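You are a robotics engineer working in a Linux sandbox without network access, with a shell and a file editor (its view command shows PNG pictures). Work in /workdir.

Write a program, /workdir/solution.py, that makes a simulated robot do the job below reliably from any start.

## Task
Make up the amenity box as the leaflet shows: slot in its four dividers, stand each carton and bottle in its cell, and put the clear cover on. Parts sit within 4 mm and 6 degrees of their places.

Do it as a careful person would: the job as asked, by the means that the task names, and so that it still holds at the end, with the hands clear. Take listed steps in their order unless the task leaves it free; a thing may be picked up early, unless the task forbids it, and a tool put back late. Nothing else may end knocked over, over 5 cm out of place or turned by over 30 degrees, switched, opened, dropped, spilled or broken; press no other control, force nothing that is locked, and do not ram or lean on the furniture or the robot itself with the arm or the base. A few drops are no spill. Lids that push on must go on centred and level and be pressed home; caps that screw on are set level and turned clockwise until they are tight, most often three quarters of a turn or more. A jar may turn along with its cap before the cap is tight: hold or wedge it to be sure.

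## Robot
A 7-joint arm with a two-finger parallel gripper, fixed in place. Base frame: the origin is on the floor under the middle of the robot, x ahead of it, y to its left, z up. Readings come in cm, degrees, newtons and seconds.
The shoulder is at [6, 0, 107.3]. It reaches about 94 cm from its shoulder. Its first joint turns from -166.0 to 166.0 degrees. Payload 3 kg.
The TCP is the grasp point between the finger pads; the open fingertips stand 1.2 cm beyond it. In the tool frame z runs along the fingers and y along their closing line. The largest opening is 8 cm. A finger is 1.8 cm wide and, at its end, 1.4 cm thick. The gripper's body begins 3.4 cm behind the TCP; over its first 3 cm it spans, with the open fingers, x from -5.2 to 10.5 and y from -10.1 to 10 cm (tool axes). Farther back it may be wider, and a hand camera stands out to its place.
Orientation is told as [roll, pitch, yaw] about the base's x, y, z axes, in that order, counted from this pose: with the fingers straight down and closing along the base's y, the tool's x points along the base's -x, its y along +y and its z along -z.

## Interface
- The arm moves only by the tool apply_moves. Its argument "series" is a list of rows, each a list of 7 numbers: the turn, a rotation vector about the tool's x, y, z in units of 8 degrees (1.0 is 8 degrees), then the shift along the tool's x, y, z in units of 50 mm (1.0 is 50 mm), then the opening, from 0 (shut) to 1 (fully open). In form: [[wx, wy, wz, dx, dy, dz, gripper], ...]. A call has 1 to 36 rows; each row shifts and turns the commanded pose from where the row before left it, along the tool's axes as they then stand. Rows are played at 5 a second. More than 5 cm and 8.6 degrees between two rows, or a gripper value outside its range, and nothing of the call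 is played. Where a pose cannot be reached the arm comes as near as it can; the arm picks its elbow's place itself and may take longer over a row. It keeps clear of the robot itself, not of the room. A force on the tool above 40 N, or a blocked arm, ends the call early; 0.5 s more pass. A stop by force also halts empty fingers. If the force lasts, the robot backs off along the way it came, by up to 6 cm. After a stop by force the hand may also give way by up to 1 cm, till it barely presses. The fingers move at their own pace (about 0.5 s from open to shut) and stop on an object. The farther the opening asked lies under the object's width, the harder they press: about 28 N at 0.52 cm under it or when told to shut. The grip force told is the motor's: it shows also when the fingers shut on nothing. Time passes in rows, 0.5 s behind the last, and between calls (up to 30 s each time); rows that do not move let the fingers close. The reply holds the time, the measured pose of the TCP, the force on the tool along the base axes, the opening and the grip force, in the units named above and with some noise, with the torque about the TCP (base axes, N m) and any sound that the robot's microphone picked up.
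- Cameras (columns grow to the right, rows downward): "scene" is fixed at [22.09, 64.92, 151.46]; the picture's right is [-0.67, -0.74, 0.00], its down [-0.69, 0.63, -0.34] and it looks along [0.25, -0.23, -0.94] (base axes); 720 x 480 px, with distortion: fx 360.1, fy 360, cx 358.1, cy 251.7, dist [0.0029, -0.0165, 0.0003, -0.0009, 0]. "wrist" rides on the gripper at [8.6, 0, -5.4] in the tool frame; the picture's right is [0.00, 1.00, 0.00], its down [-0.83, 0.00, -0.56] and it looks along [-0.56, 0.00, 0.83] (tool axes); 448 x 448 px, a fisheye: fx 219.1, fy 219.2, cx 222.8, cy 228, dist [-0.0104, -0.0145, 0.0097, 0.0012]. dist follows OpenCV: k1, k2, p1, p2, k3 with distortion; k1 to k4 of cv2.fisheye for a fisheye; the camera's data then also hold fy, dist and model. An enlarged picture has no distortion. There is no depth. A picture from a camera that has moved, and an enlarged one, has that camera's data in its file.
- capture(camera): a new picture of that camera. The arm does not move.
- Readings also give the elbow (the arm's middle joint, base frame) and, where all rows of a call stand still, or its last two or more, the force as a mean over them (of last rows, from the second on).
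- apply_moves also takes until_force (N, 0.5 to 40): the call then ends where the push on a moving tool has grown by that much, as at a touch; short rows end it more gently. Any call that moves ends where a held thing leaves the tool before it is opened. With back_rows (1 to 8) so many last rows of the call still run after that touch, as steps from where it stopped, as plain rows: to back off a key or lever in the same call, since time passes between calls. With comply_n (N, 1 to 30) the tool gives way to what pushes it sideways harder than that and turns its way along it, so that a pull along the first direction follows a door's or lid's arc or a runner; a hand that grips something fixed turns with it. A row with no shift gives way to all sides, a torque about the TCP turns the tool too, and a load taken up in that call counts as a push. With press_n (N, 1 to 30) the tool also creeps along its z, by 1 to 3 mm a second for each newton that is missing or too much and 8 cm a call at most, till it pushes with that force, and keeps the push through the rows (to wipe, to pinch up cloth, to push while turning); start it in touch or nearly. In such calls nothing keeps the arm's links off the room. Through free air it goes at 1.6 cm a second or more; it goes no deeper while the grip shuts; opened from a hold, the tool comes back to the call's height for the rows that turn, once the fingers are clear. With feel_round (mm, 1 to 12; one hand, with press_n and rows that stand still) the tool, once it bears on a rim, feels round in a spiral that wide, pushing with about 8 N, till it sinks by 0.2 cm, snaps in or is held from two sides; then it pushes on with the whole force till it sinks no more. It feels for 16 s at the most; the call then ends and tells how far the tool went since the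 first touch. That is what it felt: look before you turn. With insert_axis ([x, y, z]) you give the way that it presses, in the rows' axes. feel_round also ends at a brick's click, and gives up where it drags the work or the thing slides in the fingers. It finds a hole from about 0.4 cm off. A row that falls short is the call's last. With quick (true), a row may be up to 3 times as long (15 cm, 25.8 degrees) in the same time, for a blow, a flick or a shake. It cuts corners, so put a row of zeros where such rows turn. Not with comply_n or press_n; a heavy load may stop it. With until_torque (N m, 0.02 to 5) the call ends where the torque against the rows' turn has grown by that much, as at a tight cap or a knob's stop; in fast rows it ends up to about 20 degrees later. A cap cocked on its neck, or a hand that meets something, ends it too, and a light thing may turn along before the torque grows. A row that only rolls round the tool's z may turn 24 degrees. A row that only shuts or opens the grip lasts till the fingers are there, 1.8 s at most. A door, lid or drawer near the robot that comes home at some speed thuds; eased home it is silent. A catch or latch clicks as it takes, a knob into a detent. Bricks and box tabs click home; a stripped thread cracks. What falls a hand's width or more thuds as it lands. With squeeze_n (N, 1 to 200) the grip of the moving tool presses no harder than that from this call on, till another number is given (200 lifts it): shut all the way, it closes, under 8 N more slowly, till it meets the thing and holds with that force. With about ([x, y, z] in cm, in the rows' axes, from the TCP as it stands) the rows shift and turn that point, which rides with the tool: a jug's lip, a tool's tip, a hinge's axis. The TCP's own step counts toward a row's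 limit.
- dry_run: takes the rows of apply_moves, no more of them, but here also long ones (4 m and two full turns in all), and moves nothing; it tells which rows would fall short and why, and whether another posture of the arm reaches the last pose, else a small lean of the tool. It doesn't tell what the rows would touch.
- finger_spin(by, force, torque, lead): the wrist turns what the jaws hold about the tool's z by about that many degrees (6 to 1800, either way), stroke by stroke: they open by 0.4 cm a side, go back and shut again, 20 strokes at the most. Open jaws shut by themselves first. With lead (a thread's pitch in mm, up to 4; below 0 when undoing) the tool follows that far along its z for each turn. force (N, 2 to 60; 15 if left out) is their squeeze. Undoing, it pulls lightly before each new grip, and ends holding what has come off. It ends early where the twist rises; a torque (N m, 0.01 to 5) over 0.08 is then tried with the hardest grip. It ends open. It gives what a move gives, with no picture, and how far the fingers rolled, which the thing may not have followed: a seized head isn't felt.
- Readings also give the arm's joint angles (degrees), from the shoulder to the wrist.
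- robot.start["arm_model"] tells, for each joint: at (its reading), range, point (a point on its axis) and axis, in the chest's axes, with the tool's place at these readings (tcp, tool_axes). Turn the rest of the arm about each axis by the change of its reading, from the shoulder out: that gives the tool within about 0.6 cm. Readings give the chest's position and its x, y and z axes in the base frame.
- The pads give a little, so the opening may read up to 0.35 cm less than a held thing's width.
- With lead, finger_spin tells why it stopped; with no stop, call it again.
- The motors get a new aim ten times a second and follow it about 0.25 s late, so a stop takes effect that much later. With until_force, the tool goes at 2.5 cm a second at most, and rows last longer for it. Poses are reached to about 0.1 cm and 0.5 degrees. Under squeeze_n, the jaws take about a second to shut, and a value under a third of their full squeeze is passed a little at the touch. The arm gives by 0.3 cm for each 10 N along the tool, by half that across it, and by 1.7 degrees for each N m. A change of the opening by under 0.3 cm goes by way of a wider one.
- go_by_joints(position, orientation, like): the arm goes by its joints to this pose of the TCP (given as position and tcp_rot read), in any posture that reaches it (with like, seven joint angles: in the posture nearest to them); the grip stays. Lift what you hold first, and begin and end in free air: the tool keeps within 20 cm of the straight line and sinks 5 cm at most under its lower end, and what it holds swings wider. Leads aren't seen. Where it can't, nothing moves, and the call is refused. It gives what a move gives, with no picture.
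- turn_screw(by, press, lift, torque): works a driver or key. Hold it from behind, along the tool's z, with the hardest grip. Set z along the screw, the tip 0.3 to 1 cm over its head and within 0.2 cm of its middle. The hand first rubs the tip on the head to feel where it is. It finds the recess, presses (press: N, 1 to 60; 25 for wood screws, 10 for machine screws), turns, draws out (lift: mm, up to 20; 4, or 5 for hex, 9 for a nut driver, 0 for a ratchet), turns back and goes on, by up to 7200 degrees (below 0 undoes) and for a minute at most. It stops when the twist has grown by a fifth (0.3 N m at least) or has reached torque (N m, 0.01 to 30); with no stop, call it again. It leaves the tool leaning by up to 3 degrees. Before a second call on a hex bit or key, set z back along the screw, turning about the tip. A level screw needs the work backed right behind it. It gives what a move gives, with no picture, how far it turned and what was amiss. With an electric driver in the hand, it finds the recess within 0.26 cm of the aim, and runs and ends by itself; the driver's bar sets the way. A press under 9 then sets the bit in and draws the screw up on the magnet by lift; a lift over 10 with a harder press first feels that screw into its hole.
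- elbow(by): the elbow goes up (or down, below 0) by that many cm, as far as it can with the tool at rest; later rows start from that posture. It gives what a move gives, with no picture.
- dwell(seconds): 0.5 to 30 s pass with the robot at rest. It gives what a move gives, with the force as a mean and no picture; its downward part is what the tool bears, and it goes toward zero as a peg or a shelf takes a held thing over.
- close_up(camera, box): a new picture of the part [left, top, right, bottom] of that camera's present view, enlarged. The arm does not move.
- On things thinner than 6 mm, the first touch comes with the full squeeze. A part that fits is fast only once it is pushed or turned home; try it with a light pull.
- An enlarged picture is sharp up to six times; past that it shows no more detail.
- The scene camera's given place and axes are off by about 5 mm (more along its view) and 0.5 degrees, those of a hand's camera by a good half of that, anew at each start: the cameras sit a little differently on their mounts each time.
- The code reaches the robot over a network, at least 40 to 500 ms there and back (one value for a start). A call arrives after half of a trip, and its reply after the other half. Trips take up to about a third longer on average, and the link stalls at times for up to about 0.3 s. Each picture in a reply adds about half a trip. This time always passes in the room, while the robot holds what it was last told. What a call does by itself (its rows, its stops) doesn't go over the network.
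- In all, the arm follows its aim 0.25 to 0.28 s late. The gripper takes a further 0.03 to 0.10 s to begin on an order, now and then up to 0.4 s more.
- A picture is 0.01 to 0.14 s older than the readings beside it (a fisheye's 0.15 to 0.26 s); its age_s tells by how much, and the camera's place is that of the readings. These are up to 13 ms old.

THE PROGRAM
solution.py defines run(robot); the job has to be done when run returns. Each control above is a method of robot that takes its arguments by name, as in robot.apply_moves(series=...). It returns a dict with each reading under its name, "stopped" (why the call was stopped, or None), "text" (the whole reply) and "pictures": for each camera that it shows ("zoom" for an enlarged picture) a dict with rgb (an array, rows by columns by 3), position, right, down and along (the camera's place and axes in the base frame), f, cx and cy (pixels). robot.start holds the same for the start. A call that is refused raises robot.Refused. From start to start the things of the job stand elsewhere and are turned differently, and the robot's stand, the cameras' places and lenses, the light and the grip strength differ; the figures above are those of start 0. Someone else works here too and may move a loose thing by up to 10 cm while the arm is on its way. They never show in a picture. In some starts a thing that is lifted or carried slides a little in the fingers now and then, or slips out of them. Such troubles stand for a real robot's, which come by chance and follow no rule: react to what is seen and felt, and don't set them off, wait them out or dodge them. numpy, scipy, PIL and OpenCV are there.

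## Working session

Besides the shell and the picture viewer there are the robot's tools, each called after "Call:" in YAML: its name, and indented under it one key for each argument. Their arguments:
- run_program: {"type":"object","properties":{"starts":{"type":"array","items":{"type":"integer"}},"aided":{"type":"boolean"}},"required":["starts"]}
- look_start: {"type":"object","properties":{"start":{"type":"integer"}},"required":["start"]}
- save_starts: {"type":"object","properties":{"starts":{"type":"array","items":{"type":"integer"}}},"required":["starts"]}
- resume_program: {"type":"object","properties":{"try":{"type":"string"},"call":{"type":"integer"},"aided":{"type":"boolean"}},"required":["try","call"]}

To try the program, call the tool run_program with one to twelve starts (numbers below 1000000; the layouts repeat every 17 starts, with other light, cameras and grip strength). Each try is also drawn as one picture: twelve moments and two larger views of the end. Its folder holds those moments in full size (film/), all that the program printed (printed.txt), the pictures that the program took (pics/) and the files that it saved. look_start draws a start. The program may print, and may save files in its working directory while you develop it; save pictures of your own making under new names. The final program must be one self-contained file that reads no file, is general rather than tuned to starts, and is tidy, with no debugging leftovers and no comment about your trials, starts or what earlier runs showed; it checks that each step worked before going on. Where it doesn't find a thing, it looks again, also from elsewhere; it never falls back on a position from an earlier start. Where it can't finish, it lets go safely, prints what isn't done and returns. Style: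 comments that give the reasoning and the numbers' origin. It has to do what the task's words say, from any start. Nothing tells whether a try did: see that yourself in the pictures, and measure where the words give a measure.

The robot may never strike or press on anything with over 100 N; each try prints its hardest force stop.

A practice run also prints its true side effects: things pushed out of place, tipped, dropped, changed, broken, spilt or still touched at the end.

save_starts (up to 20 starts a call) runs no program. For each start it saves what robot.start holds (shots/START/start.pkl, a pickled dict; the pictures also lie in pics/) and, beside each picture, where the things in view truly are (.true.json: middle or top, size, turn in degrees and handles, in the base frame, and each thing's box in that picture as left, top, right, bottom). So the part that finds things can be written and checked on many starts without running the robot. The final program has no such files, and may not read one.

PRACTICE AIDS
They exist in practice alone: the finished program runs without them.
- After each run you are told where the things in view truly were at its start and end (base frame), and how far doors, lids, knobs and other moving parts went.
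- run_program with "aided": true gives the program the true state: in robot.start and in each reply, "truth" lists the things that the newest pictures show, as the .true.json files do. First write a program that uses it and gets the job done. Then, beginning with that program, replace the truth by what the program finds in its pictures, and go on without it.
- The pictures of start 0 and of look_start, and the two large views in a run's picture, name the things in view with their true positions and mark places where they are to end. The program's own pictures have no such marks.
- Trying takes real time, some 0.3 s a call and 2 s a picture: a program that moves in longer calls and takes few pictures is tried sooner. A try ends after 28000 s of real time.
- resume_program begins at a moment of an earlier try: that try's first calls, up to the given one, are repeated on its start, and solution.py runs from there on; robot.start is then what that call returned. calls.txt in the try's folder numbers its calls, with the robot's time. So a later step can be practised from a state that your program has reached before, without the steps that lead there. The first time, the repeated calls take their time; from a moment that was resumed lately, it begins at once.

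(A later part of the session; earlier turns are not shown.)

```bash
cd /workdir; cat src/70_hand.py src/80_main.py
```

```text
# ----------------------------------------------------------------------------------------------
# Handling one part: taking it, carrying it, lowering it into its place.
# ----------------------------------------------------------------------------------------------

# Cartons keep their shape up to 18 N and stay dented after 30; the bottles get the same care.
SOFT, SOFT_GRIP, FIRM_GRIP = (*CARTONS, BOTTLE), 12, 28
TOUCH = 4  # N: just over the noise of the force reading, and enough for a slot's lead-in to steer a part
PRESS_HOME = 12  # N


def faces_held(shape, held, opening):
    """The axis of a block that lies along the jaws' closing line, as far as their opening tells; None if askew."""
    sizes = np.ptp(shape.blocks[0], axis=0)
    along = np.abs(held[1, :3]) * (sizes - 0.35 < opening) * (opening < sizes + 0.05)
    return int(along.argmax()) if along.max() > 0.3 else None


class Handler(Planner):
    grasp = None  # the last one taken
    jammed = False  # the load would not go in, so it may not sit in the hand as it seems to

    def sight(self, thing, slide=0.7):
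        """Looks closely from where the hand is, and notes the thing's pose, or that it is no longer there."""
        if thing.holder:
            self.sight(thing.holder)
        view, swivel = self.eye.close(apply(thing.pose, thing.shape.corners)), thing.swivel(thing.pose, slide)
        group, screens = self.outfit(thing, thing.pose)
        # In a clip it can slide along and lean over, and little else.
        spans = (slide, 0.15, 0, 6, 0, swivel / 2) if thing.holder else (slide, slide, 0, 0, 0, swivel)
        T, share = refit([view], group, thing.pose, np.divide(spans, 3), spans, screens, footing(thing.pose))
        note(f"sight {thing.name[:7]} {share:.2f} {self.looks(thing, [view], T):.2f}", untwist(inverse(thing.pose) @ T) * [10, 10, 10, 57.3, 57.3, 57.3])  #D
        if not share:  # hidden from here, so the jaws will have to tell
            return
        # A side seen this steeply mirrors its surroundings, so colours count for little, but for the faint-edged cover.
        looks = self.looks(thing, [view], T)
        if share * looks < 0.22 if thing.shape is COVER else share * min(1, 0.7 + looks) < 0.5:
            thing.lost = True
            raise Trouble(f"the {thing.name} is no longer where it was")
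        if thing.holder:  # the jaws will set it straight again
            T = T @ turn(X, -np.degrees(untwist(inverse(thing.pose) @ T)[3]))
        self.move(thing, T)

    def mishap(self, thing, hand, what):
        """Notes that the hand's pose did not work out, and that the thing needs a new look."""
        self.spoilt, thing.lost = (*self.spoilt, hand), True
        return Trouble(what)

    def take_hold(self, thing, grasp, opening):
        """Brings the open jaws round the thing, after a last look from 4 cm over it, and shuts them."""
        arm, goal = self.arm, thing.pose @ grasp.tool
        over = max(0.3, apply(thing.pose, thing.shape.corners)[:, 2].max() - goal[2, 3])
        arm.grip = opening / FULL_OPENING
        self.go(withdrawn(goal, over + 4.2))
        self.sight(thing)
        goal = thing.pose @ grasp.tool
        arm.follow([withdrawn(goal, over + 2.2)] * 2)
        if arm.follow([withdrawn(goal, 0.4 * grasp.thin)], step=0.4, rest=1, until_force=6) and grasp.thin:
            arm.follow([withdrawn(goal, -0.25)], step=0.08, until_force=TOUCH - 1)
        note("reach", untwist(inverse(goal) @ arm.at)[:3] * 10, arm.force) if grasp.thin or gap(arm.at, goal)[0] > 0.2 else 0  #D
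        if gap(arm.at, goal)[0] > 0.4:
            arm.follow([withdrawn(goal, over + 2.2)], 0.8)
            raise self.mishap(thing, goal, f"the hand touched something on its way to the {thing.name}")
        arm.set_opening(0, squeeze_n=SOFT_GRIP if thing.shape in SOFT else FIRM_GRIP)
        arm.play(arm.still(2))
        note(f"closed {arm.opening} of {grasp.span:.2f}")  #D
        squared = grasp.span > grasp.width and faces_held(thing.shape, inverse(grasp.tool), arm.opening) is not None
        if not (squared or max(0.15, grasp.span - 0.6) < arm.opening < grasp.span + 0.25):  # the pads give up to 0.35
            arm.set_opening(opening)
            arm.follow([withdrawn(goal, over + 2.2)], 0.8)
            raise self.mishap(thing, goal, f"the jaws did not shut on the {thing.name}")
        self.grasp, self.jammed = grasp, False

    def pick(self, part, grasp, opening):
        arm = self.arm
        self.take_hold(part, grasp, opening)
        # The pads centre the part between them and square it up; the rest of the landing's error stays.
        held = twist(untwist(inverse(arm.at) @ part.pose @ grasp.tool) * [1, 0, 1, 0, 1, 0]) @ inverse(grasp.tool)
        self.load, part.holder, part.packed = (part, held), None, False
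        arm.follow([withdrawn(arm.at, 1.2)], 0.4, exact=False)  # slowly out of a clip or slot, which may pull it aside
        self.check_load()
        arm.follow([raised(arm.at, max(0, self.travel_height(arm.at) - arm.at[2, 3]))], 3.0)
        self.check_load()

    def check_load(self):
        """Makes sure that the part is still held. True if it has just turned square between the pads."""
        arm, (part, held), grasp = self.arm, self.load, self.grasp
        if "left the tool" in (arm.reply["stopped"] or ""):  # it may only have turned: empty jaws would shut now
            arm.play(arm.still(4))
            note("after", arm.opening)  #D
        if arm.opening < max(0.15, grasp.width - 0.5):
            part.pose, part.lost, self.load = arm.at @ held, True, None
            note("SLIP", part.name, part.pose[:3, 3] - self.ground * Z, arm.reply["clock"])  #D
            arm.set_opening(grasp.span + LET_GO)
            raise Trouble(f"the {part.name} slipped out of the fingers")
        if grasp.span == grasp.width or (axis := faces_held(part.shape, held, arm.opening)) is None:
            return False
        normal = held[:3, axis] * np.sign(held[1, axis])
        held = turn(unit(np.cross(normal, Y)), angle(normal, Y)) @ held
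        self.load = part, shift(y=-apply(held, part.shape.core)[1]) @ held
        self.grasp = grasp._replace(span=arm.opening, width=arm.opening)
        note("squared", axis, arm.opening)  #D
        return True

    def carry(self, path, step=3.0, **options):
        """As Arm.follow, and makes sure that the part is still held as it was."""
        arrived = self.arm.follow(path, step, **options)
        if self.check_load():
            raise Trouble(f"the {self.load[0].name} turned in the jaws")
        return arrived

    def go(self, goal):
        if not self.load:
            super().go(goal)
        elif not self.carry(self.route(goal), rest=2):
            raise Trouble(f"the move with the {self.load[0].name} was stopped")

    def measure_load(self):
        """Finds how the part sits in the hand now, as it may slide and pivot between the pads. Returns the pictures."""
        part, held = self.load
        corners = apply(held, part.shape.corners)
        crops = [corners]
        if part.shape.size[0] > 12 > 3 * np.ptp(corners[:, 1]):  # seen edge on, its ends need enlarging one by one
            crops = [np.r_[end, end + 3 * side * held[:3, 0] + 1.5 * Y, end - 1.5 * Y]
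                     for end, side in ((corners[:4], 1), (corners[4:], -1))]
        views = [self.eye.close(apply(self.arm.at, np.r_[crop, crop + 0.8 * Z])) for crop in crops]
        hand, screens = views[0].hand, self.screens(part)
        down = unit(hand[:3, 1] * hand[2, 1] - Z)  # in the plane of the pads
        pivot = pose(hand[:3, 3], np.c_[np.cross(hand[:3, 1], down), hand[:3, 1], down])
        # The pads fix a flat part's heading. The cover's could change, but it shows better on the dresser than here.
        swivel, most = (0, 6) if part.shape is COVER else [0.7 * bool(part.period)] * 2
        colours = part.colours if len(crops) > 1 else ()  # or an edge behind it may pass for its narrow end

        def fitted(move, spans, slack):
            guess = pivot @ move @ inverse(pivot) @ hand @ held
            T, share = fit(views, part.shape, guess, spans, screens, pivot, colours, slack)
            moved = np.linalg.norm(apply(T, part.shape.middle) - apply(hand @ held, part.shape.middle))
            return share and share + 0.1 * part.looks(views, T, screens) - 0.12 * moved, T

        score, T = fitted(np.eye(4), (0.15, 0.1, 0.1, 0.7, 1.5, swivel), 0.5)
        # Its parallel edges give many near fits, so a slide is searched piecemeal. It has to fit clearly better,
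        # and the more so the longer it is: false fits 1 cm along the line of sight gain up to 0.12.
        slid = max((fitted(shift(z=z) @ turn(Y, pitch), (0.5, 0.05, 0.3, 0.5, 3, most), 3 if colours else 0.5)
                    for z in (-0.3, 0.15, 0.6, 1.05) for pitch in (-9, -4.5, 0, 4.5, 9)), key=lambda t: t[0])
        note(f"load {score:.2f} {slid[0]:.2f}", *[untwist(inverse(hand) @ P @ inverse(held)) * [10, 10, 10, 57.3, 57.3, 57.3] for P in (T, slid[1])[:1 + (slid[0] > score + 0.03)]])  #D
        if score and slid[0] > np.clip(0.68, score + 0.03, score + 0.15):
            score, T = slid
        if score > 0.4:
            self.load = part, inverse(hand) @ T
        return views

    def measure(self, holder, views=()):
        """Measures where the box or the rack stands, in the views and a new one. Returns them all."""
        views = [*views, self.eye.close(apply(holder.pose, holder.shape.corners))]
        group, screens = self.outfit(holder, holder.pose)
        T, share = refit(views, group, holder.pose, (0.12, 0.12, 0, 0, 0, 0.6), (0.8, 0.8, 0, 0, 0, 3), screens)
        note(f"{holder.name} {share:.2f}", untwist(inverse(holder.pose) @ T)[[0, 1, 5]] * [10, 10, 57.3])  #D
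        if share < 0.5:
            holder.lost = True
            raise Trouble(f"the {holder.name} is no longer where it was")
        self.move(holder, T)
        return views

    def put_in(self, holder, place):
        """Lowers the held part into a place in the box or the rack, given in that one's frame, and lets go."""
        arm, part = self.arm, self.load[0]

        def hand_at(height, aside=np.eye(4)):
            return raised(holder.pose @ place @ aside, height) @ inverse(self.load[1])

        # Heights over its seat: where the part meets the holder's walls, its tallest content, and anything at all.
        seat = apply(holder.pose @ place, part.shape.corners)[:, 2].min()
        tops = [apply(t.pose, t.shape.corners)[:, 2].max() - seat
                for t in (holder, *self.parts) if holder in (t, t.holder)]
        walls, over = tops[0], max(tops)
        if holder is self.rack or part.shape in (PLAIN, GROOVED):
            entry = walls
        else:
            entry = over if part.shape is COVER else SHEET_HEIGHT
        self.go(hand_at(over + 2.5))
        self.measure(holder, self.measure_load())
        play = 0.2 if part.shape is COVER else 0.1  # how far off a part may be and still go in
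        nudges = [shift(y=play), turn(Z, 5 * play), shift(x=play)]  # the turn moves the ends of a long part as far
        for aside in (np.eye(4), np.eye(4), *[way for nudge in nudges for way in (nudge, inverse(nudge))]):
            self.carry([hand_at(over + 1.0)] * 2)
            self.carry([hand_at(entry + 0.8)], 0.4, rest=1, until_force=TOUCH)
            self.measure(holder, self.measure_load())
            most = MAX_SLIDE + 0.3 if holder is self.box else 0.5
            slide = self.slide_for(self.obstacles(), hand_at(0), self.grasp.span, most)
            if slide == np.inf:
                break
            self.carry([hand_at(entry + 0.5, aside)], 0.2)
            inside = max(slide, walls - 0.7)
            for _ in range(2):  # the slot's lead-in may push hard enough for one stop
                if self.carry([hand_at(inside, aside)], 0.1, until_force=TOUCH):
                    break
                note("stop", arm.force, arm.reply["torque"])  #D
            self.measure_load()
            aim = raised(holder.pose @ place, inside)
            miss = apply(arm.at @ self.load[1], part.shape.corners) - apply(aim, part.shape.corners)
            note(f"slide {slide:.2f} high {miss[:, 2].min():.2f} {miss[:, 2].max():.2f}", arm.force)  #D
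            if miss[:, 2].max() > 0.4:
                continue
            if slide < inside:
                self.carry([hand_at(slide or -0.15, aside)], 0.2, until_force=TOUCH)
                note("end", (inverse(holder.pose @ place) @ arm.at @ self.load[1])[:3, 3] * 10, arm.force)  #D
            if part.shape is COVER:
                self.carry([raised(arm.at, -0.6)], 0.1, until_force=PRESS_HOME - TOUCH)
                note("pressed", (inverse(holder.pose @ place) @ arm.at @ self.load[1])[:3, 3] * 10, arm.force)  #D
            part.holder = holder
            return self.let_go(holder.pose @ place)
        self.spoilt, self.jammed = (*self.spoilt, hand_at(0)), True
        raise Trouble(f"the {part.name} does not go into the {holder.name} as it is held")

    def set_down(self, T):
        """Lowers the held part till it touches the dresser at T, and lets go."""
        self.go(raised(T, 2.5) @ inverse(self.load[1]))
        self.measure_load()
        goal = T @ inverse(self.load[1])
        if self.carry([raised(goal, 1.0)], 0.4, rest=1, until_force=TOUCH):
            self.carry([raised(goal, -0.4)], 0.1, until_force=TOUCH)
        note("set down", (self.arm.at - goal)[:3, 3] * 10, self.arm.force)  #D
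        self.let_go(T)

    def let_go(self, T):
        """Opens just enough, and draws the fingers up off the part, which is expected to settle at T."""
        arm, part = self.arm, self.load[0]
        arm.set_opening(max(arm.opening, self.grasp.width) + LET_GO)
        part.pose, self.load = T, None
        arm.follow([withdrawn(arm.at, 2.5 + max(0, apply(T, part.shape.corners)[:, 2].max() - arm.at[2, 3]))], 0.8)

    def look_in(self, part):
        """Looks into the box from two sides, so that heights show, and notes whether the part sits in its place."""
        radius, bearing = self.arm.polar(self.box.pose[:3, 3])
        views, whole = [], []
        for spin in sorted((-50, 50), key=lambda spin: abs(spin - self.arm.spin(self.arm.at))):
            self.go_to_look(self.arm.around(radius - 3, bearing, self.ground + 15), bearing + spin)
            whole = self.measure(self.box, whole)
            views.append(self.eye.close(apply(part.pose, part.shape.corners)))
        screens, pitch, swivel = self.screens(part), np.clip(60 / part.shape.size[0], 3, 6), 2 * bool(part.period)
        roll = 0 if part.shape in CARTONS else 3  # only its top shows, and its cell keeps it within 5 degrees
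        narrow, wide = (0.2, 0.2, 0.05, roll, 0.5, swivel), (0.3, 0.3, 0.7, roll, pitch, swivel)
        T, share = refit(views, part.shape, part.pose, narrow, wide, screens)
        miss = np.abs(apply(T, part.shape.corners) - apply(part.pose, part.shape.corners)).max(0)
        note(f"look_in {share:.2f} {part.looks(views, T, screens):.2f}", untwist(inverse(part.pose) @ T) * [10, 10, 10, 57.3, 57.3, 57.3], miss * 10)  #D
        part.packed = share > 0.5 and miss[2] < 0.3
        if not part.packed:
            part.holder, part.lost = None, True
            raise Trouble(f"the {part.name} does not sit in its place")
        if part.shape in CARTONS:
            part.pose = T

    def drag_box(self, goal, tool, opening):
        """Slides the box over the dresser by a wall."""
        arm = self.arm
        self.take_hold(self.box, Grasp(tool, WALL, WALL, False, 0), opening)
        held = inverse(arm.at) @ self.box.pose
        arm.follow([goal @ inverse(held)], step=0.3, rest=1, until_force=12)
        T = arm.at @ held
        self.move(self.box, footing(raised(T, self.ground - T[2, 3])))
        arm.set_opening(WALL + LET_GO)
        arm.follow([raised(arm.at, 4.5)], 0.8, rest=2)
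        self.sight(self.box)
# ----------------------------------------------------------------------------------------------
# The job.
# ----------------------------------------------------------------------------------------------

MAX_STEPS = 30  # for one part: it takes two if all goes well, and up to six more to recover from a fall
MAX_REPEATS = 4  # of the same trouble with one part


class Packer(Handler):
    def advance(self, part):
        """Takes the next step toward having the part in its place, whatever state things are in."""
        doubtful = [t for t in (self.box, part.holder, part) if t and t.lost]
        if self.rack.lost and part in self.parts[:len(IN_RACK)]:
            doubtful = [self.rack]
        if self.load:
            # A short look round is taken with the load in hand, unless that is the cover, which veils the colours.
            if not doubtful or self.load[0].shape is COVER or not self.look_for(doubtful[0], doubtful[0].pose, 12):
                self.unload(part)
        elif doubtful:
            self.search(doubtful[0])
        elif part.holder is self.box:
            self.look_in(part)
        elif plan := self.plan_dragging():
            self.drag_box(*plan)
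        else:
            self.perform(self.next_move(part))

    def perform(self, move):
        part, (_, T, holder) = move.part, move.berth
        place = holder and inverse(holder.pose) @ T
        note("MOVE", part.name, move.grasp.tool[:3, 3], f"w{move.grasp.span:.1f}/{move.opening:.1f}", lean_of(part.pose @ move.grasp.tool)[:2], lean_of(T @ move.grasp.tool)[:2], holder and holder.name, T[2, :3].round())  #D
        if not self.load:
            self.pick(part, move.grasp, move.opening)
            if self.grasp is not move.grasp:  # it turned square in the jaws, so the plan no longer holds
                return
        if holder:
            self.put_in(holder, place)
        else:
            self.set_down(T)
        if holder is not self.box and not self.look_for(part, part.pose, 4):
            part.holder, part.lost = None, True
            raise Trouble(f"the {part.name} did not stay where it was set down")

    def unload(self, wanted=None):
        """Plans anew for the part in the hand: toward the box if it is wanted and can go, else to any berth."""
        part, held = self.load
        part.pose = self.arm.at @ held
        takes = [(0, self.grasp._replace(tool=inverse(held)), self.arm.opening)]
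        move = (part is wanted and not (self.jammed or self.box.lost) and self.plan(part, takes=takes)
                or self.choose(part, takes, self.berths(part, [*part.rests(), (3, part.grounded(part.pose))])))
        if not move:
            raise Trouble(f"there is nowhere to set the {part.name} down")
        self.perform(move)

    def attempt(self, step, *arguments):
        """Takes the step. Returns what went wrong, if anything did."""
        try:
            step(*arguments)
        except (Trouble, self.robot.Refused, ValueError) as trouble:  # the last from a fit that had nothing to go on
            print(f"Setback: {trouble}")
            return str(trouble)
        return None

    def pack(self, part):
        troubles = collections.Counter()
        for _ in range(MAX_STEPS):
            troubles.update(filter(None, [self.attempt(self.advance, part)]))
            if part.packed or MAX_REPEATS in troubles.values():
                break
        note("==", part.name, part.packed, self.arm.reply["clock"])  #D
        return part.packed

    def prepare(self):
        """Finds every thing, as the hand has to steer clear of them all."""
        if all(self.attempt(self.survey) for _ in range(3)):
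            return False
        save(self, "survey")  #D
        for thing in (self.rack, *self.parts[len(IN_RACK):]):
            for _ in range(2):
                if thing.lost:
                    self.attempt(self.search, thing)
        return True

    def work(self):
        dividers, contents, cover = self.parts[:len(IN_RACK)], self.parts[len(IN_RACK):-1], self.parts[-1]
        if not (self.prepare() and all(map(self.pack, dividers))):
            return
        for part in contents:
            if not self.pack(part):  # the others can still go in, once it is known what is in their way
                if self.load and self.attempt(self.unload):
                    return
                if part.lost:
                    self.attempt(self.search, part)
        if all(part.packed for part in contents):
            self.pack(cover)

    def finish(self):
        """Sets down whatever is still held, and draws the hand back clear of everything."""
        for _ in range(2):
            if self.load:
                self.attempt(self.unload)
        if not self.load:
            self.arm.grip = 1.0
        bearing = self.arm.polar(self.arm.at[:3, 3])[1]
        self.attempt(self.go, tool_pose(self.arm.around(50, bearing, self.ground + 25), bearing))


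def run(robot):
    packer = Packer(robot)
    packer.work()
    packer.finish()
    undone = [part.name for part in packer.parts if not part.packed]
    print(f"Not in place: {', '.join(undone)}." if undone else "The box is made up.")
```

View /workdir/runs/047_start332/film.png

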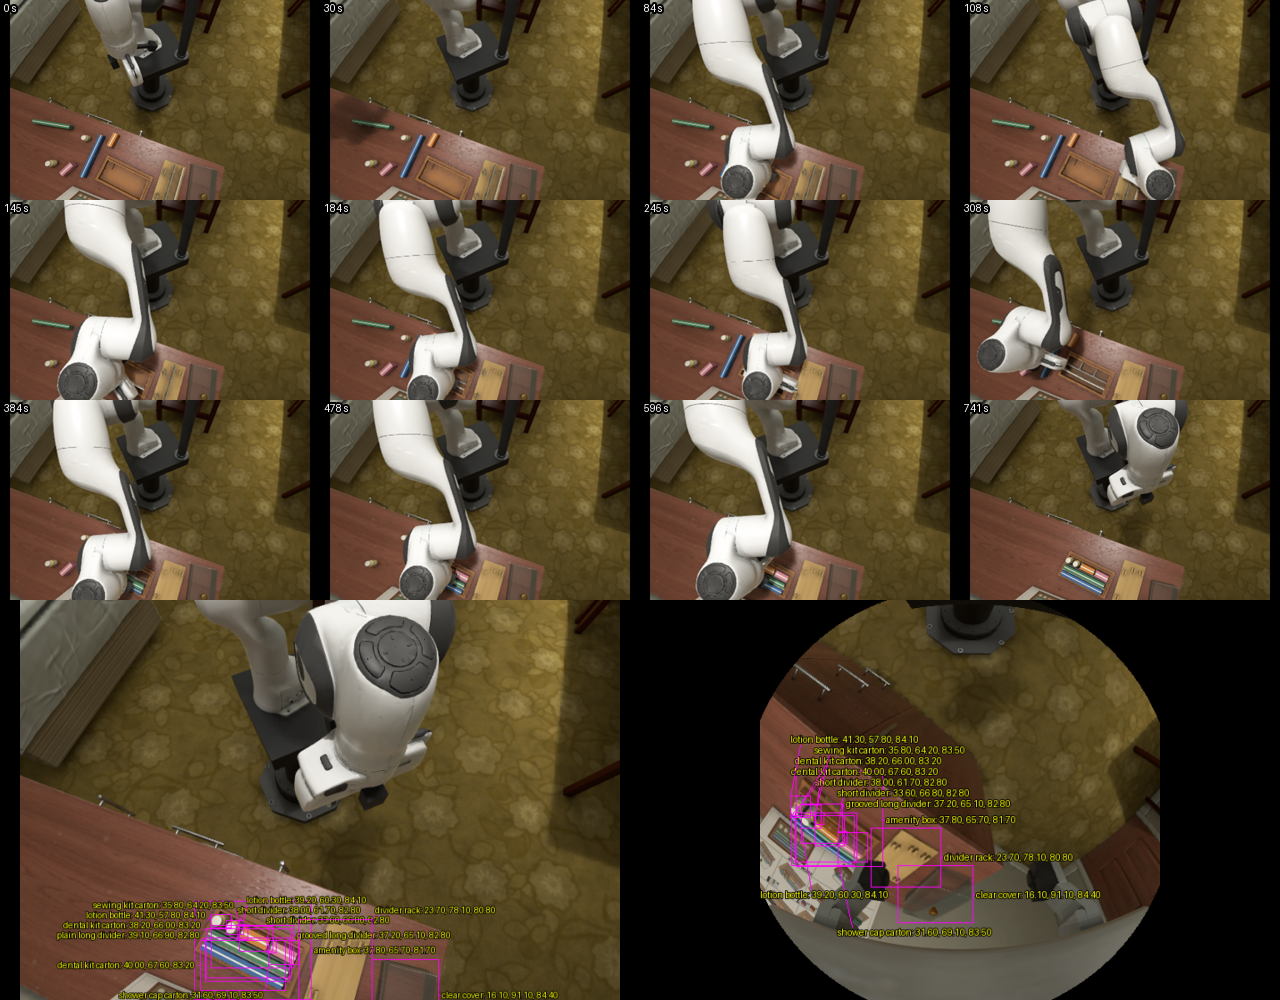

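```bash
cd /workdir; cat src/40_arm.py; sed -n 60,90p src/25_parts.py
```

```text
# ----------------------------------------------------------------------------------------------
# The arm: reach, clearance and moves.
# ----------------------------------------------------------------------------------------------

DOWN = np.diag([-1.0, 1.0, -1.0])  # the tool's axes at orientation [0, 0, 0]
# From the arm model: the wrist lies 20.7 behind the TCP and 8.8 off the tool's axis, and gets
# 71.9 from the shoulder; 0.9 of that is kept back, since a straight elbow steers badly.
WRIST_BACK, WRIST_ASIDE, MAX_STRETCH = 20.7, 8.8, 71.0
SPIN_RANGE = (-112.0, 202.0)  # the last joint's range less 7 degrees, as the hand's yaw against the arm's heading


class Trouble(Exception):
    """A step did not work out; the caller looks again and decides."""


def tool_pose(position, yaw, lean=(0, 0, 0)):
    """Fingers down and leaned by a rotation vector (degrees), then turned till the camera looks toward yaw."""
    return pose(position, turn(Z, yaw)[:3, :3] @ Rotation.from_rotvec(lean, degrees=True).as_matrix() @ DOWN)


def yaw_of(T):
    """The yaw that tool_pose takes to give T."""
    x, z = -T[..., :3, 0], -T[..., :3, 2]
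    return heading(x - x[..., 2:] / (1.0001 + z[..., 2:]) * z)


def lean_of(T):
    """The lean that tool_pose takes to give T."""
    return turn(Z, -yaw_of(T))[:3, :3] @ unit(np.cross(-Z, T[:3, 2])) * angle(-Z, T[:3, 2])


def solid_blocks(blocks, poses):
    """Middles, axes and half sizes of the blocks at each of the poses."""
    poses = np.reshape(poses, (-1, 4, 4))
    middles = np.einsum("kij,nj->kni", poses[:, :3, :3], blocks.mean(1)) + poses[:, None, :3, 3]
    halves = (blocks[:, 1] - blocks[:, 0]) / 2
    return middles.reshape(-1, 3), np.repeat(poses[:, :3, :3], len(blocks), 0), np.tile(halves, (len(poses), 1))


class Obstacles:
    def __init__(self, solids):
        """solids: (blocks, pose) pairs."""
        self.middles, self.axes, self.halves = map(np.concatenate, zip(*[solid_blocks(*s) for s in solids]))
        self.extents = np.einsum("nij,nj->ni", np.abs(self.axes), self.halves)

    def gaps(self, blocks, poses, enough=1.0):
        """The least gap to the blocks at each of the poses, below zero where they overlap and capped at enough.
        It is the widest separation along the 15 axes that can part two blocks, so it never overstates."""
        middles, axes, halves = solid_blocks(blocks, poses)
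        extents = np.einsum("nij,nj->ni", np.abs(axes), halves)
        i, j = np.nonzero((np.abs(middles[:, None] - self.middles) - extents[:, None] - self.extents).max(2) < enough)
        gaps = np.full(len(middles) // len(blocks), float(enough))
        if len(i):
            a, b = axes[i].transpose(0, 2, 1), self.axes[j].transpose(0, 2, 1)
            ways = np.concatenate([a, b, unit(np.cross(a[:, :, None], b[:, None]).reshape(-1, 9, 3) + 1e-7)], 1)
            apart = (np.abs(ways @ (middles[i] - self.middles[j])[..., None])
                     - np.abs(ways @ axes[i]) @ halves[i][..., None]
                     - np.abs(ways @ self.axes[j]) @ self.halves[j][..., None])
            np.minimum.at(gaps, i // len(blocks), apart.max((1, 2)))
        return gaps

    def clearance(self, blocks, poses, enough=1.0):
        return self.gaps(blocks, poses, enough).min()


class Arm:
    def __init__(self, robot):
        self.robot = robot
        self.shoulder = np.array(robot.start["chest position"]) + robot.start["arm_model"]["point"][0]
        self.grip = float(np.clip(robot.start["gripper_width"] / FULL_OPENING, 0, 1))
        self.bias = np.eye(4)
        self.take(robot.start)

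    def take(self, reply):
        self.reply = reply
        axes = Rotation.from_euler("xyz", reply["tcp_rot"], degrees=True).as_matrix() @ DOWN
        self.at = pose(reply["position"], axes) @ self.bias
        self.scatter = np.eye(4)
        self.opening = reply["gripper_width"]
        self.force = np.array(reply.get("mean force", reply["contact_force"]), float)
        return reply

    def correct(self, T):
        """The readings stray up to 1 mm from the pose that a picture tells, which the parts are measured from."""
        self.bias, self.at = self.bias @ inverse(self.at) @ T, T

    # Where the hand can be. These take whole arrays of points or poses too.

    def polar(self, point):
        """Distance and heading from the shoulder's axis."""
        v = point[..., :2] - self.shoulder[:2]
        return np.linalg.norm(v, axis=-1), heading(v)

    def around(self, radius, bearing, z):
        return np.r_[self.shoulder[:2] + radius * turn(Z, bearing)[:2, 0], z]

    def stretch(self, T):
        """How far the wrist has to be from the shoulder, at the least."""
        x, y, z = np.einsum("...ij,...i->j...", T[..., :3, :3], self.shoulder - T[..., :3, 3])
        return np.hypot(np.hypot(x, y) - WRIST_ASIDE, z + WRIST_BACK)

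    def spin(self, T):
        middle = np.mean(SPIN_RANGE)
        return middle + wrap(yaw_of(T) - self.polar(T[..., :3, 3])[1] - middle)

    def reaches(self, T):
        stretch, spin = self.stretch(T), self.spin(T)
        return (stretch > 25) & (stretch < MAX_STRETCH) & (spin > SPIN_RANGE[0]) & (spin < SPIN_RANGE[1])

    def swing(self, A, B):
        """Poses from A to B, with the hand spinning the way that its last joint allows. The line is straight,
        which keeps a load over the dresser, unless it is long enough to cut in toward the robot."""
        ends = np.array([[*T[:3, 3], *self.polar(T[:3, 3]), self.spin(T), *lean_of(T)] for T in (A, B)])
        change = ends[1] - ends[0]
        n = int(max(gap(A, B)[0] / 3.5, abs(change[4] + change[5]) / 7.5, np.linalg.norm(change[6:]) / 5)) + 1
        return [tool_pose((x, y, z) if abs(change[4]) < 75 else self.around(r, bearing, z), bearing + spin, lean)
                for x, y, z, r, bearing, spin, *lean in ends[0] + np.linspace(0, 1, n + 1)[1:, None] * change]

    # Moves.

    def rows(self, path, step, sweep=8.0):
        """Rows from the measured pose through the poses of path, by at most step cm and sweep degrees,
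        each with the pose that it leads to."""
        rows, last = [], self.at @ self.scatter
        for goal in path:
            distance, degrees = gap(last, goal)
            n = max(1, int(np.ceil(max(distance / step, degrees / sweep))))
            stops = [between(last, goal, i / n) for i in range(n + 1)]
            for A, B in zip(stops, stops[1:]):
                v = untwist(inverse(A) @ B)
                rows.append(([*(np.degrees(v[3:]) / 8).tolist(), *(v[:3] / 5).tolist(), self.grip], B))
            last = goal
        return rows

    def still(self, n):
        return [[0.0] * 6 + [self.grip]] * n

    def play(self, rows, **options):
        return self.take(self.robot.apply_moves(series=rows, **options))

    def follow(self, path, step=4.0, rest=0, exact=True, **options):
        """Moves through the poses and rests for that many rows. False if a stop ended it; a row that
        merely falls short is no stop, so an exact move's arrival is checked too."""
        while len(path):
            rows = self.rows(path, step)
            now, later = rows[:32], rows[32:]
            if self.play([row for row, _ in now] + self.still(0 if later else rest), **options)["stopped"]:
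                return False
            distance, degrees = gap(self.at, now[-1][1])
            if exact and (distance > 0.8 or degrees > 3):
                raise Trouble(f"the arm ended {distance:.1f} cm and {degrees:.0f} degrees from its aim")
            # Friction scatters each landing by about 0.5 mm; making up for all of that would double the next one's.
            limits = np.repeat([0.06, np.radians(0.2)], 3)
            self.scatter = twist(np.clip(0.6 * untwist(inverse(self.at) @ now[-1][1]), -limits, limits))
            path = [T for _, T in later]
        return True

    def set_opening(self, width, **options):
        self.grip = float(np.clip(width / FULL_OPENING, 0, 1))
        self.play(self.still(1), **options)
IN_RACK = [shift(x, y, RACK_FLOOR) for x, y in ((0, 3.5), (0, 0), (-5, -3.5), (5, -3.5))]  # the four dividers, in order
FULL_RACK = Shape([*RACK.blocks, *[b + T[:3, 3] for divider, T in zip((PLAIN, GROOVED, SHORT, SHORT), IN_RACK)
                                   for b in divider.blocks]], floor=0)
# An A3 board; its frame has the origin in the middle of its lower edge, z up the face and y into it.
LEAFLET = Shape([block(42.0, (0, 0.3), (0, 29.7))], pitch=3.0)
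LEAFLET_LEAN = 15.0
# What to keep clear of: 3 mm more in front for the doubt in its place, and its prop behind.
LEAFLET_BULK = np.array([block(42.6, (-0.3, 0.3), (0, 30)), block(20.0, (0, 12), (0, 22))])


def hand_blocks(opening):
    """The hand in the tool's frame, within the sizes given for it, as the scene camera shows it from the side:
    the body, the block on its back, the camera with its bracket, the wrist, and last the tapering fingers."""
    blocks = [block(5.4, 20.2, (-10.0, -3.4)), block((-5.3, 0), 4.4, (-8.7, -4.7)),
              block((7.0, 10.5), 4.6, (-6.4, -5.0)), block((0, 11.4), 4.6, (-10.5, -6.4)),
              block(11.0, 11.0, (-30.0, -10.0))]
    for s in (1, -1):
        pad = s * opening / 2
        blocks += [block(1.8, (pad, pad + s * 1.4), (-0.6, TIP)),
                   block(2.1, (pad + s * 0.3, pad + s * 2.6), (-3.4, -0.6))]
    return np.array(blocks)


@functools.lru_cache(maxsize=None)
def hand_shape(opening):
    """What of the hand stands in its own camera's way: the fingers, and the body as far as its rounded edge shows."""
    return Shape([block((-3.2, 1.4), 20.2, (-10.0, -3.4)), *hand_blocks(opening)[-4:]], pitch=50)
```

```bash
cd /workdir; cat src/50_bench.py
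```

```text
# ----------------------------------------------------------------------------------------------
# What is known of the dresser and the things on it, how it is found out, and the way between them.
# ----------------------------------------------------------------------------------------------

DRESSER_HEIGHT = 80.0  # a first guess for the search; calibrate() measures it
# From here the whole depth of the dresser shows above the fingers, which pass over the 29 cm leaflet.
SURVEY_RADIUS, SURVEY_HEIGHT = 62.0, 36.0
CARRY_HEIGHT = 8.0  # 1 cm over the tallest part but the cover's knob, wherever it may have been moved to


def raised(T, by):
    return shift(z=by) @ T


def footing(T):
    """The level frame at T's origin, in which a thing on the ground slides and turns."""
    along = T[:3, 0] if abs(T[2, 0]) < 0.7 else T[:3, 1]
    return pose(T[:3, 3]) @ turn(Z, heading(along))


class Eye:
    """The wrist camera."""

    def __init__(self, robot, arm):
        self.robot, self.arm, self.mount = robot, arm, Mount()
        self.lens = View(robot.start["pictures"]["wrist"], self.mount)
        self.seat = inverse(arm.at) @ self.lens.told

    def view(self, picture):
        view = View(picture, self.mount, opening=self.arm.opening)
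        view.hand = view.told @ inverse(self.seat)
        self.arm.correct(view.hand)
        return view

    def wide(self):
        return self.view(self.robot.capture(camera="wrist")["pictures"]["wrist"])

    def close(self, points):
        """An enlarged picture of the space between the points, as far as it shows inside the lens's disc."""
        points = np.asarray(points)
        points = np.linspace(points[:, None], points[None], 12).reshape(-1, 3)
        points = apply(inverse(self.arm.at @ self.seat @ self.mount.fix), points)
        shown = points[:, 1] < 0.9 * points[:, 2]  # the hand's body hides all from 40 degrees under the camera's axis
        pixels = self.lens.pixels(points[shown] if shown.any() else points)
        low, high = np.clip([pixels.min(0) - 10, pixels.max(0) + 10], 30, self.lens.size - 30)
        grow = np.maximum(0, 50 - (high - low)) / 2
        box = [float(v) for v in (*(low - grow), *(high + grow))]
        return self.view(self.robot.close_up(camera="wrist", box=box)["pictures"]["zoom"])


class Bench:
    def __init__(self, robot):
        self.robot, self.arm = robot, Arm(robot)
        self.eye = Eye(robot, self.arm)
        self.leaflet, self.box, self.rack = fixtures()
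        self.parts = parts()
        self.ground = DRESSER_HEIGHT
        self.top = None  # the dresser's top: its middle with y toward the wall, and its half length and depth
        self.load = None  # the part in the hand, and its pose in the tool's frame

    # What stands where.

    def standing(self, but=()):
        skip = [*but, *(self.load or ())[:1]]
        return [t for t in (self.leaflet, self.box, self.rack, *self.parts)
                if not (t.lost or t in skip or t.holder and t.holder.lost)]

    def screens(self, *but):
        """What may hide a thing from the camera."""
        load = [(self.load[0].shape, self.arm.at @ self.load[1])] if self.load and self.load[0] not in but else []
        return [(t.shape, t.pose) for t in self.standing(but)] + load

    def members(self, thing):
        """The thing and the cartons that were seen in it, each with its pose in the thing's frame.
        They are looked for as one, since a full box shows too little of its own edges and colour."""
        cartons = [(p, P) for p, P in self.contents(thing, np.eye(4)) if p.packed and p.shape in CARTONS]
        return [(thing, np.eye(4)), *cartons]

    def outfit(self, thing, T):
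        """What to fit for the thing if it is at T, and what may hide that."""
        members, contents = dict(self.members(thing)), dict(self.contents(thing, T))
        return (Group([(t.shape, P) for t, P in members.items()]),
                self.screens(thing, *contents) + [(p.shape, P) for p, P in contents.items() if p not in members])

    def looks(self, thing, views, T):
        """From 0 to 1, how well the colours of the thing's members show if it is at T."""
        members, screens = [(t, T @ P) for t, P in self.members(thing)], self.outfit(thing, T)[1]
        return np.mean([t.looks(views, P, screens + [(u.shape, Q) for u, Q in members if u is not t])
                        for t, P in members])

    def solids(self, *but):
        return [(LEAFLET_BULK if t is self.leaflet else t.shape.hulls, t.pose) for t in self.standing(but)]

    def obstacles(self, *but):
        """The things, the dresser and the wall."""
        solids = self.solids(*but)
        if self.top is None:
            return Obstacles(solids + [(block(400, 400, (-9, 0))[None], shift(z=self.ground))])
        T, (length, depth) = self.top
        return Obstacles(solids + [(np.array([block(2 * length + 2, 2 * depth + 2, (-80, 0)),
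                                              block(400, (depth, depth + 20), (-80, 150))]), T)])

    def on_dresser(self, shape, T, margin):
        top, half = self.top
        return (np.abs(apply(inverse(top) @ T, shape.corners)[..., :2]) < np.subtract(half, margin)).all((-2, -1))

    def contents(self, thing, T):
        """The parts that stand in the thing, and their poses if it is at T."""
        return [(p, T @ inverse(thing.pose) @ p.pose) for p in self.parts if p.holder is thing]

    def move(self, thing, T):
        """Notes the thing's new pose; the parts that stand in it go along."""
        for part, moved in self.contents(thing, T):
            part.pose = moved
        thing.pose, thing.lost = T, False

    # The way.

    def bodies(self):
        """The blocks of the hand and of its load, each with its pose in the tool's frame."""
        hand = hand_blocks(max(self.arm.opening, self.arm.grip * FULL_OPENING)), np.eye(4)
        return [hand, (self.load[0].shape.hulls, self.load[1])] if self.load else [hand]

    def travel_height(self, hand):
        """The least height of the TCP for moving across, with the hand turned as given."""
        corners = np.concatenate([apply(T, spread(*b.T)) for blocks, T in self.bodies() for b in blocks])
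        return self.ground + CARRY_HEIGHT - (corners @ hand[2, :3]).min()

    def route(self, goal):
        """Up, across and down to the goal: as low as is clear, and drawn in where the leaflet is near."""
        arm, obstacles, bodies = self.arm, self.obstacles(), self.bodies()
        lowest = max(map(self.travel_height, (arm.at, goal)))
        for rise, pull in sorted(itertools.product((0, 2.5, 6, 12, 22), (0, 4, 9, 16)), key=sum):
            ends = [raised(T, max(0, lowest + rise - T[2, 3])) for T in (arm.at, goal)]
            inner = [shift(*(-pull * unit((T[:3, 3] - arm.shoulder)[:2]))) @ T for T in ends]
            across = arm.swing(*inner)
            if pull:
                across = arm.swing(ends[0], inner[0]) + across + arm.swing(inner[1], ends[1])
            way = np.reshape(across[:-1], (-1, 4, 4))  # its ends are given, however narrow
            if arm.reaches(way).all() and all((obstacles.gaps(blocks, way @ T) > 0.8).all() for blocks, T in bodies):
                # Each corner comes twice: the arm lags, and would cut it without that pause.
                return [ends[0], ends[0], *across, ends[1], goal]
        raise Trouble("there is no clear way for the hand")

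    def go(self, goal):
        if not self.arm.follow(self.route(goal), rest=2):
            raise Trouble(f"the move was stopped: {self.arm.reply['stopped']}")

    def go_to_look(self, position, yaw, lean=(0, 0, 0)):
        """Goes there, but drawn in toward the robot as far as it takes to stay clear of the leaflet."""
        obstacles, inward = self.obstacles(), -unit((position - self.arm.shoulder) * [1, 1, 0])
        options = [tool_pose(position + pull * inward, yaw, lean) for pull in range(0, 25, 3)]
        clear = (T for T in options if obstacles.clearance(hand_blocks(FULL_OPENING), T, 2) > 1.2)
        self.go(next(filter(self.arm.reaches, clear), options[-1]))

    # Finding things.

    def judge(self, thing, views, T, slide=1.2):
        """How well edges and colours agree with the thing, once it has slid and swivelled to fit, and its pose then."""
        group, screens = self.outfit(thing, T)
        T, share = fit(views, group, T, (slide, slide, 0, 0, 0, thing.swivel(T, slide)), screens, footing(T))
        return share * self.looks(thing, views, T), T

    def find(self, thing, plan, views):
        """The best (agreement, pose) among the plan's candidates that stand clear of the other things."""
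        obstacles = self.obstacles(thing)

        def ways(T):
            # Colours may not tell a thing's ends apart, and the cover has the wall's: only its knob's place is sure.
            if thing.place is None and thing.pose is not None:  # the box and the rack are not turned end for end
                yaws = [180 * (gap(T, thing.pose)[1] > 90)]
            else:
                yaws = range(0, thing.period or 1, 5 if thing.shape is COVER else 180)
            middle = pose(apply(T, thing.shape.middle))
            turned = [middle @ turn(Z, yaw) @ inverse(middle) @ T for yaw in yaws]
            clear = [W for W in turned if (self.top is None or self.on_dresser(thing.shape, W, (-20, -5)))
                     and obstacles.clearance(thing.shape.hulls, W) > -0.8]
            return sorted(clear, key=lambda W: -thing.looks(views, W))[:12]

        tops = [(p.colours, apply(P, p.marks[0][1][1::2])) for p, P in self.members(thing)[1:]]
        guesses = filter(None, (ways(T) for _, T in itertools.islice(plan.candidates(thing, tops), 200)))
        found = [self.judge(thing, views, T) for guess in itertools.islice(guesses, 4) for T in guess]
        return max(found, key=lambda f: f[0], default=(0.0, None))

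    def first_bearing(self):
        """Where the box or a long carton shows best in the first pictures."""
        views = [View(self.robot.start["pictures"]["scene"], Mount()), self.eye.wide()]
        plan = Plan(views, [*self.arm.shoulder[:2], self.ground], 90)
        marked = [self.box] + [p for p in self.parts if p.shape is DENTAL]
        found = [c for thing in marked for c in itertools.islice(plan.candidates(thing), 1)]
        return self.arm.polar((max(found, key=lambda c: c[0])[1] if found else self.arm.at)[:3, 3])[1]

    def overview(self, bearing):
        """A wide and an enlarged picture from high up."""
        self.go(tool_pose(self.arm.around(SURVEY_RADIUS, bearing, self.ground + SURVEY_HEIGHT), bearing))
        field = [self.arm.around(r, bearing + d, self.ground) for r in (54, 95) for d in (-17, 17)]
        return self.eye.wide(), self.eye.close(field)

    def find_box(self):
        """Looks where the first pictures point, then farther and farther round."""
        first = self.first_bearing()
        for bearing in first + np.array([0, 30, -30, 65, -65, 100, -100, 140, -140]):
            if abs(bearing) < 150:
                wide, close = self.overview(bearing)
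                self.eye.mount.balance([close])
                plan = Plan([wide], self.arm.around(72, bearing, self.ground), 45)
                agreement, T = self.find(self.box, plan, [close, wide])
                if agreement > 0.3:
                    self.move(self.box, T)
                    return
        raise Trouble("the box is nowhere to be seen")

    def outline_dresser(self, plan):
        """The smallest rectangle round the wood-coloured ground; the wall stands along its far side."""
        strips = plan.layer(("wood",), 0) > 0.55  # where things crowd, only narrow strips join its parts
        wood = ndimage.binary_opening(strips, iterations=3)
        labels, _ = ndimage.label(ndimage.binary_dilation(strips, iterations=12))
        patch = wood & (labels == np.argmax(np.bincount(labels[wood])))
        middle, sides, yaw = cv2.minAreaRect(plan.points[patch][:, :2].astype(np.float32))
        T = shift(*middle, self.ground) @ turn(Z, yaw + 90 * (sides[0] < sides[1]))
        if apply(inverse(T), self.arm.shoulder)[1] > 0:
            T = T @ turn(Z, 180)
        self.top = T, (max(sides) / 2, min(sides) / 2)

    def calibrate(self):
        """Measures how the camera sits on the hand, and the box's pose with the dresser's height. Spinning the
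        hand tells the camera's sideways error from the box's, and leaning it does the same for the height."""
        arm, T, views = self.arm, self.box.pose, []
        radius, bearing = arm.polar(T[:3, 3])
        stops = (-85, 4, 16, 0), (0, 8, 13, -25), (0, 3, 16, 0), (85, 4, 16, 0), (180, 6, 16, 20)
        for spin, back, height, pitch in stops:
            self.go_to_look(arm.around(radius - back, bearing, self.ground + height), bearing + spin, pitch * Y)
            views.append(self.eye.close(apply(T, BOX.corners)))
        # Only the ribs and the partition tell the box's front from its back.
        ways = [[fit([v], BOX, T @ turn(Z, yaw), (1.3, 1.3, 0.8, 0, 0, 3)) for v in views] for yaw in (0, 180)]
        fits = max(ways, key=lambda way: sum(share for _, share in way))
        if np.mean([share for _, share in fits]) < 0.5:
            raise Trouble("the box does not show clearly")
        T = fits[0][0]

        def misses(x):
            seen = [inverse(v.pose @ twist(x[4:])) @ T @ twist([*x[:3], 0, 0, x[3]]) for v in views]
            return np.concatenate([(apply(S, BOX.corners) - apply(inverse(v.pose) @ F, BOX.corners)).ravel()
                                   for S, v, (F, _) in zip(seen, views, fits)] + [x[4:7] * 0.1, x[7:] * 10])

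        x = least_squares(misses, np.zeros(10), loss="soft_l1", f_scale=0.1).x
        T, self.eye.mount.fix = T @ twist([*x[:3], 0, 0, x[3]]), self.eye.mount.fix @ twist(x[4:])
        for reach, blurs in ((0.4, (0.1, 0.05)), (0.2, (0.04, 0.02)), (0.2, (0.02,))):
            x, _ = adjust([Track(v, BOX, T, reach) for v in views],
                          lambda x: [inverse(v.pose @ twist(x[6:])) @ T @ twist(x[:6]) for v in views],
                          [1, 1, 1, 0, 0, 0.05, 0.5, 0.5, 0.5, 0.01, 0.01, 0.01], blurs)
            T, self.eye.mount.fix = T @ twist(x[:6]), self.eye.mount.fix @ twist(x[6:])
        self.box.pose, self.ground = T, T[2, 3]

    def survey(self):
        """Finds everything. The parts lie within 40 degrees of the box, and each shows from two or three stops."""
        self.find_box()
        bearing = self.arm.polar(self.box.pose[:3, 3])[1]
        wides, closes = zip(*[self.overview(bearing + d) for d in (36, 18, 0, -18, -36)])
        self.eye.mount.balance(closes)
        plan = Plan(wides, self.box.pose[:3, 3], 55)
        self.outline_dresser(plan)
        if not (self.spot(self.leaflet, plan, closes) and self.spot(self.box, plan, closes)):
            raise Trouble("the leaflet or the box does not show")
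        self.calibrate()
        plan = Plan(wides, self.box.pose[:3, 3], 55)  # again, with the camera's true place and the dresser's height
        self.outline_dresser(plan)
        for thing in (self.leaflet, self.rack, *self.parts[:3:-1]):
            self.spot(thing, plan, closes)

    def spot(self, thing, plan, views):
        """Notes where the thing is, if it shows well enough."""
        agreement, T = self.find(thing, plan, views)
        note(f"spot {thing.name[:7]} {agreement:.2f}", T is not None and (T[:3, 3], T[2, :3].round(2))) if thing.pose is not None or agreement < 0.35 else 0  #D
        if agreement < 0.29:  # a thing that is there scores 0.4 or more, unless it is half hidden
            return False
        self.move(thing, T)
        if thing.shape is FULL_RACK:  # from here on the dividers are things of their own
            thing.shape = RACK
            for divider, place in zip(self.parts, IN_RACK):
                divider.pose, divider.holder, divider.lost = T @ place, thing, False
        return True

    def evidence(self, part, views):
        top, (length, depth) = self.top
        known = [(t.shape, t.pose, () if t.shape in (LEAFLET, COVER) else t.colours) for t in self.standing([part])]
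        return Evidence(views, [(Shape([block(2 * length, 2 * depth, (-5, 0))], pitch=50), top, ("wood",)), *known])

    def locate(self, part, views, centre, radius):
        """Notes where a part is that may lie in any way within radius of the centre, if it shows well enough."""
        shape, screens, obstacles = part.shape, self.screens(part), self.obstacles(part)

        def refined(T, sway):
            turns = np.degrees(sway / shape.lever) * [1, 1, bool(part.period)]
            return fit(views, shape, T, (*[0.7 * sway] * 3, *turns), screens, T @ shift(*shape.core))

        def flat(T):
            up = max(np.r_[T[:3, :3].T, -T[:3, :3].T], key=lambda axis: axis[2])
            level = part.grounded(turn(unit(np.cross(up, Z)), angle(up, Z)) @ T)
            T = shift(*apply(T, shape.core)[:2], self.ground) @ level
            spans = (0.5, 0.5, 0, 0, 0, part.swivel(T, 0.5))
            return fit(views, shape, T, spans, screens, footing(T @ shift(*shape.core)))[0]

        def freed(T):
            """Hidden edges leave a fit free to slide into other things: this is the least move back out of them."""
            moves = spread(*[np.linspace(-0.6, 0.6, 7)] * 3)
            gaps = obstacles.gaps(shape.hulls[:1] if len(shape.blocks) else shape.hulls, pose(moves) @ T, 0)
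            return shift(*moves[np.argmin(np.linalg.norm(moves, axis=1) - 4 * np.minimum(gaps + 0.05, 0))]) @ T

        def best(ways):
            # Most falls end flat on the dresser; with half the freedoms, such a pose may fit a little worse and win.
            options = [option for way in ways for option in ((1, way), (1.15, flat(way)))]
            return max(((bonus * support(views, shape, T, screens), T) for bonus, T in options), key=lambda o: o[0])

        candidates = self.evidence(part, views).candidates(part, centre, radius)
        guesses = [refined(T, 0.55) for _, T in itertools.islice(candidates, 12)]
        agreements = [share * np.sqrt(part.looks(views, T, screens)) for T, share in guesses]
        note(f"locate {part.name[:7]} {max(agreements):.2f}")  #D
        if max(agreements) < 0.25:  # a part that is there scores about 0.4 or more
            return False
        least = max(0.25, 0.6 * max(agreements))
        _, T = best(T for (T, _), agreement in zip(guesses, agreements) if agreement >= least)
        pieces, T = best(refined(way, 0.4)[0] for way in part.lookalikes(T))
        note("   sup", np.round([pieces]))  #D
        if pieces < 15:  # in the open even a short divider has over 30, and a chance likeness next to none
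            return False
        part.holder = None
        self.move(part, freed(T if part.period else T @ turn(Z, heading(T[2]))))  # a round part with its x axis up
        for place in part.alike(self.box.pose @ part.place):
            if np.abs(apply(place, shape.corners) - apply(T, shape.corners)).max() < 0.4:  # it fell into its place
                part.pose, part.holder = place, self.box
        note("   ->", apply(part.pose, shape.middle) - self.ground * Z, part.pose[2, :3] * 10)  #D
        return True

    def look_for(self, thing, T, radius):
        """Looks for the thing within radius of T, from four sides and some 30 degrees off the vertical, and if it is
        lost also from straight above, down into the cells. Notes where it is. False if it does not show."""
        centre, corners = np.r_[apply(T, thing.shape.middle)[:2], self.ground], apply(T, thing.shape.corners)
        field = centre + circle(radius + thing.shape.size.max() / 3, 0)
        height = 22 if thing.lost else max(22, corners[:, 2].max() - self.ground + 9)
        bearing, views = self.arm.polar(centre)[1], []
        stops = [(-80, 7), (0, 7), (80, 7), (170, 7)] + [(80, -self.eye.seat[0, 3])] * thing.lost
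        for spin, back in sorted(stops, reverse=bool(self.arm.spin(self.arm.at) > 45)):
            self.go_to_look(centre - back * turn(Z, bearing + spin)[:3, 0] + height * Z, bearing + spin)
            views.append(self.eye.close(field if thing.lost else np.r_[field, corners]))
        if thing in self.parts:
            return self.locate(thing, views, centre, radius + 6)
        return self.spot(thing, Plan(views, centre, radius + 6), views)

    def search(self, thing):
        """Looks for a thing that is not where it was: 12 cm round there, then over the whole dresser."""
        if thing.pose is not None and self.look_for(thing, thing.pose, 12):
            return
        centre = self.box.pose[:3, 3]
        wides, closes = zip(*[self.overview(self.arm.polar(centre)[1] + d) for d in (-45, -27, -9, 9, 27, 45)])
        if thing in self.parts:
            guesses = [T for score, T in self.evidence(thing, closes).candidates(thing, centre, 65) if score > 0.03]
            for _ in range(3):
                if guesses and self.look_for(thing, guesses[0], 8):
                    return
                guesses = [T for T in guesses if gap(T, guesses[0])[0] > 10]
        elif self.spot(thing, Plan(wides, centre, 65), closes):
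            return
        raise Trouble(f"the {thing.name} is nowhere to be seen")
```

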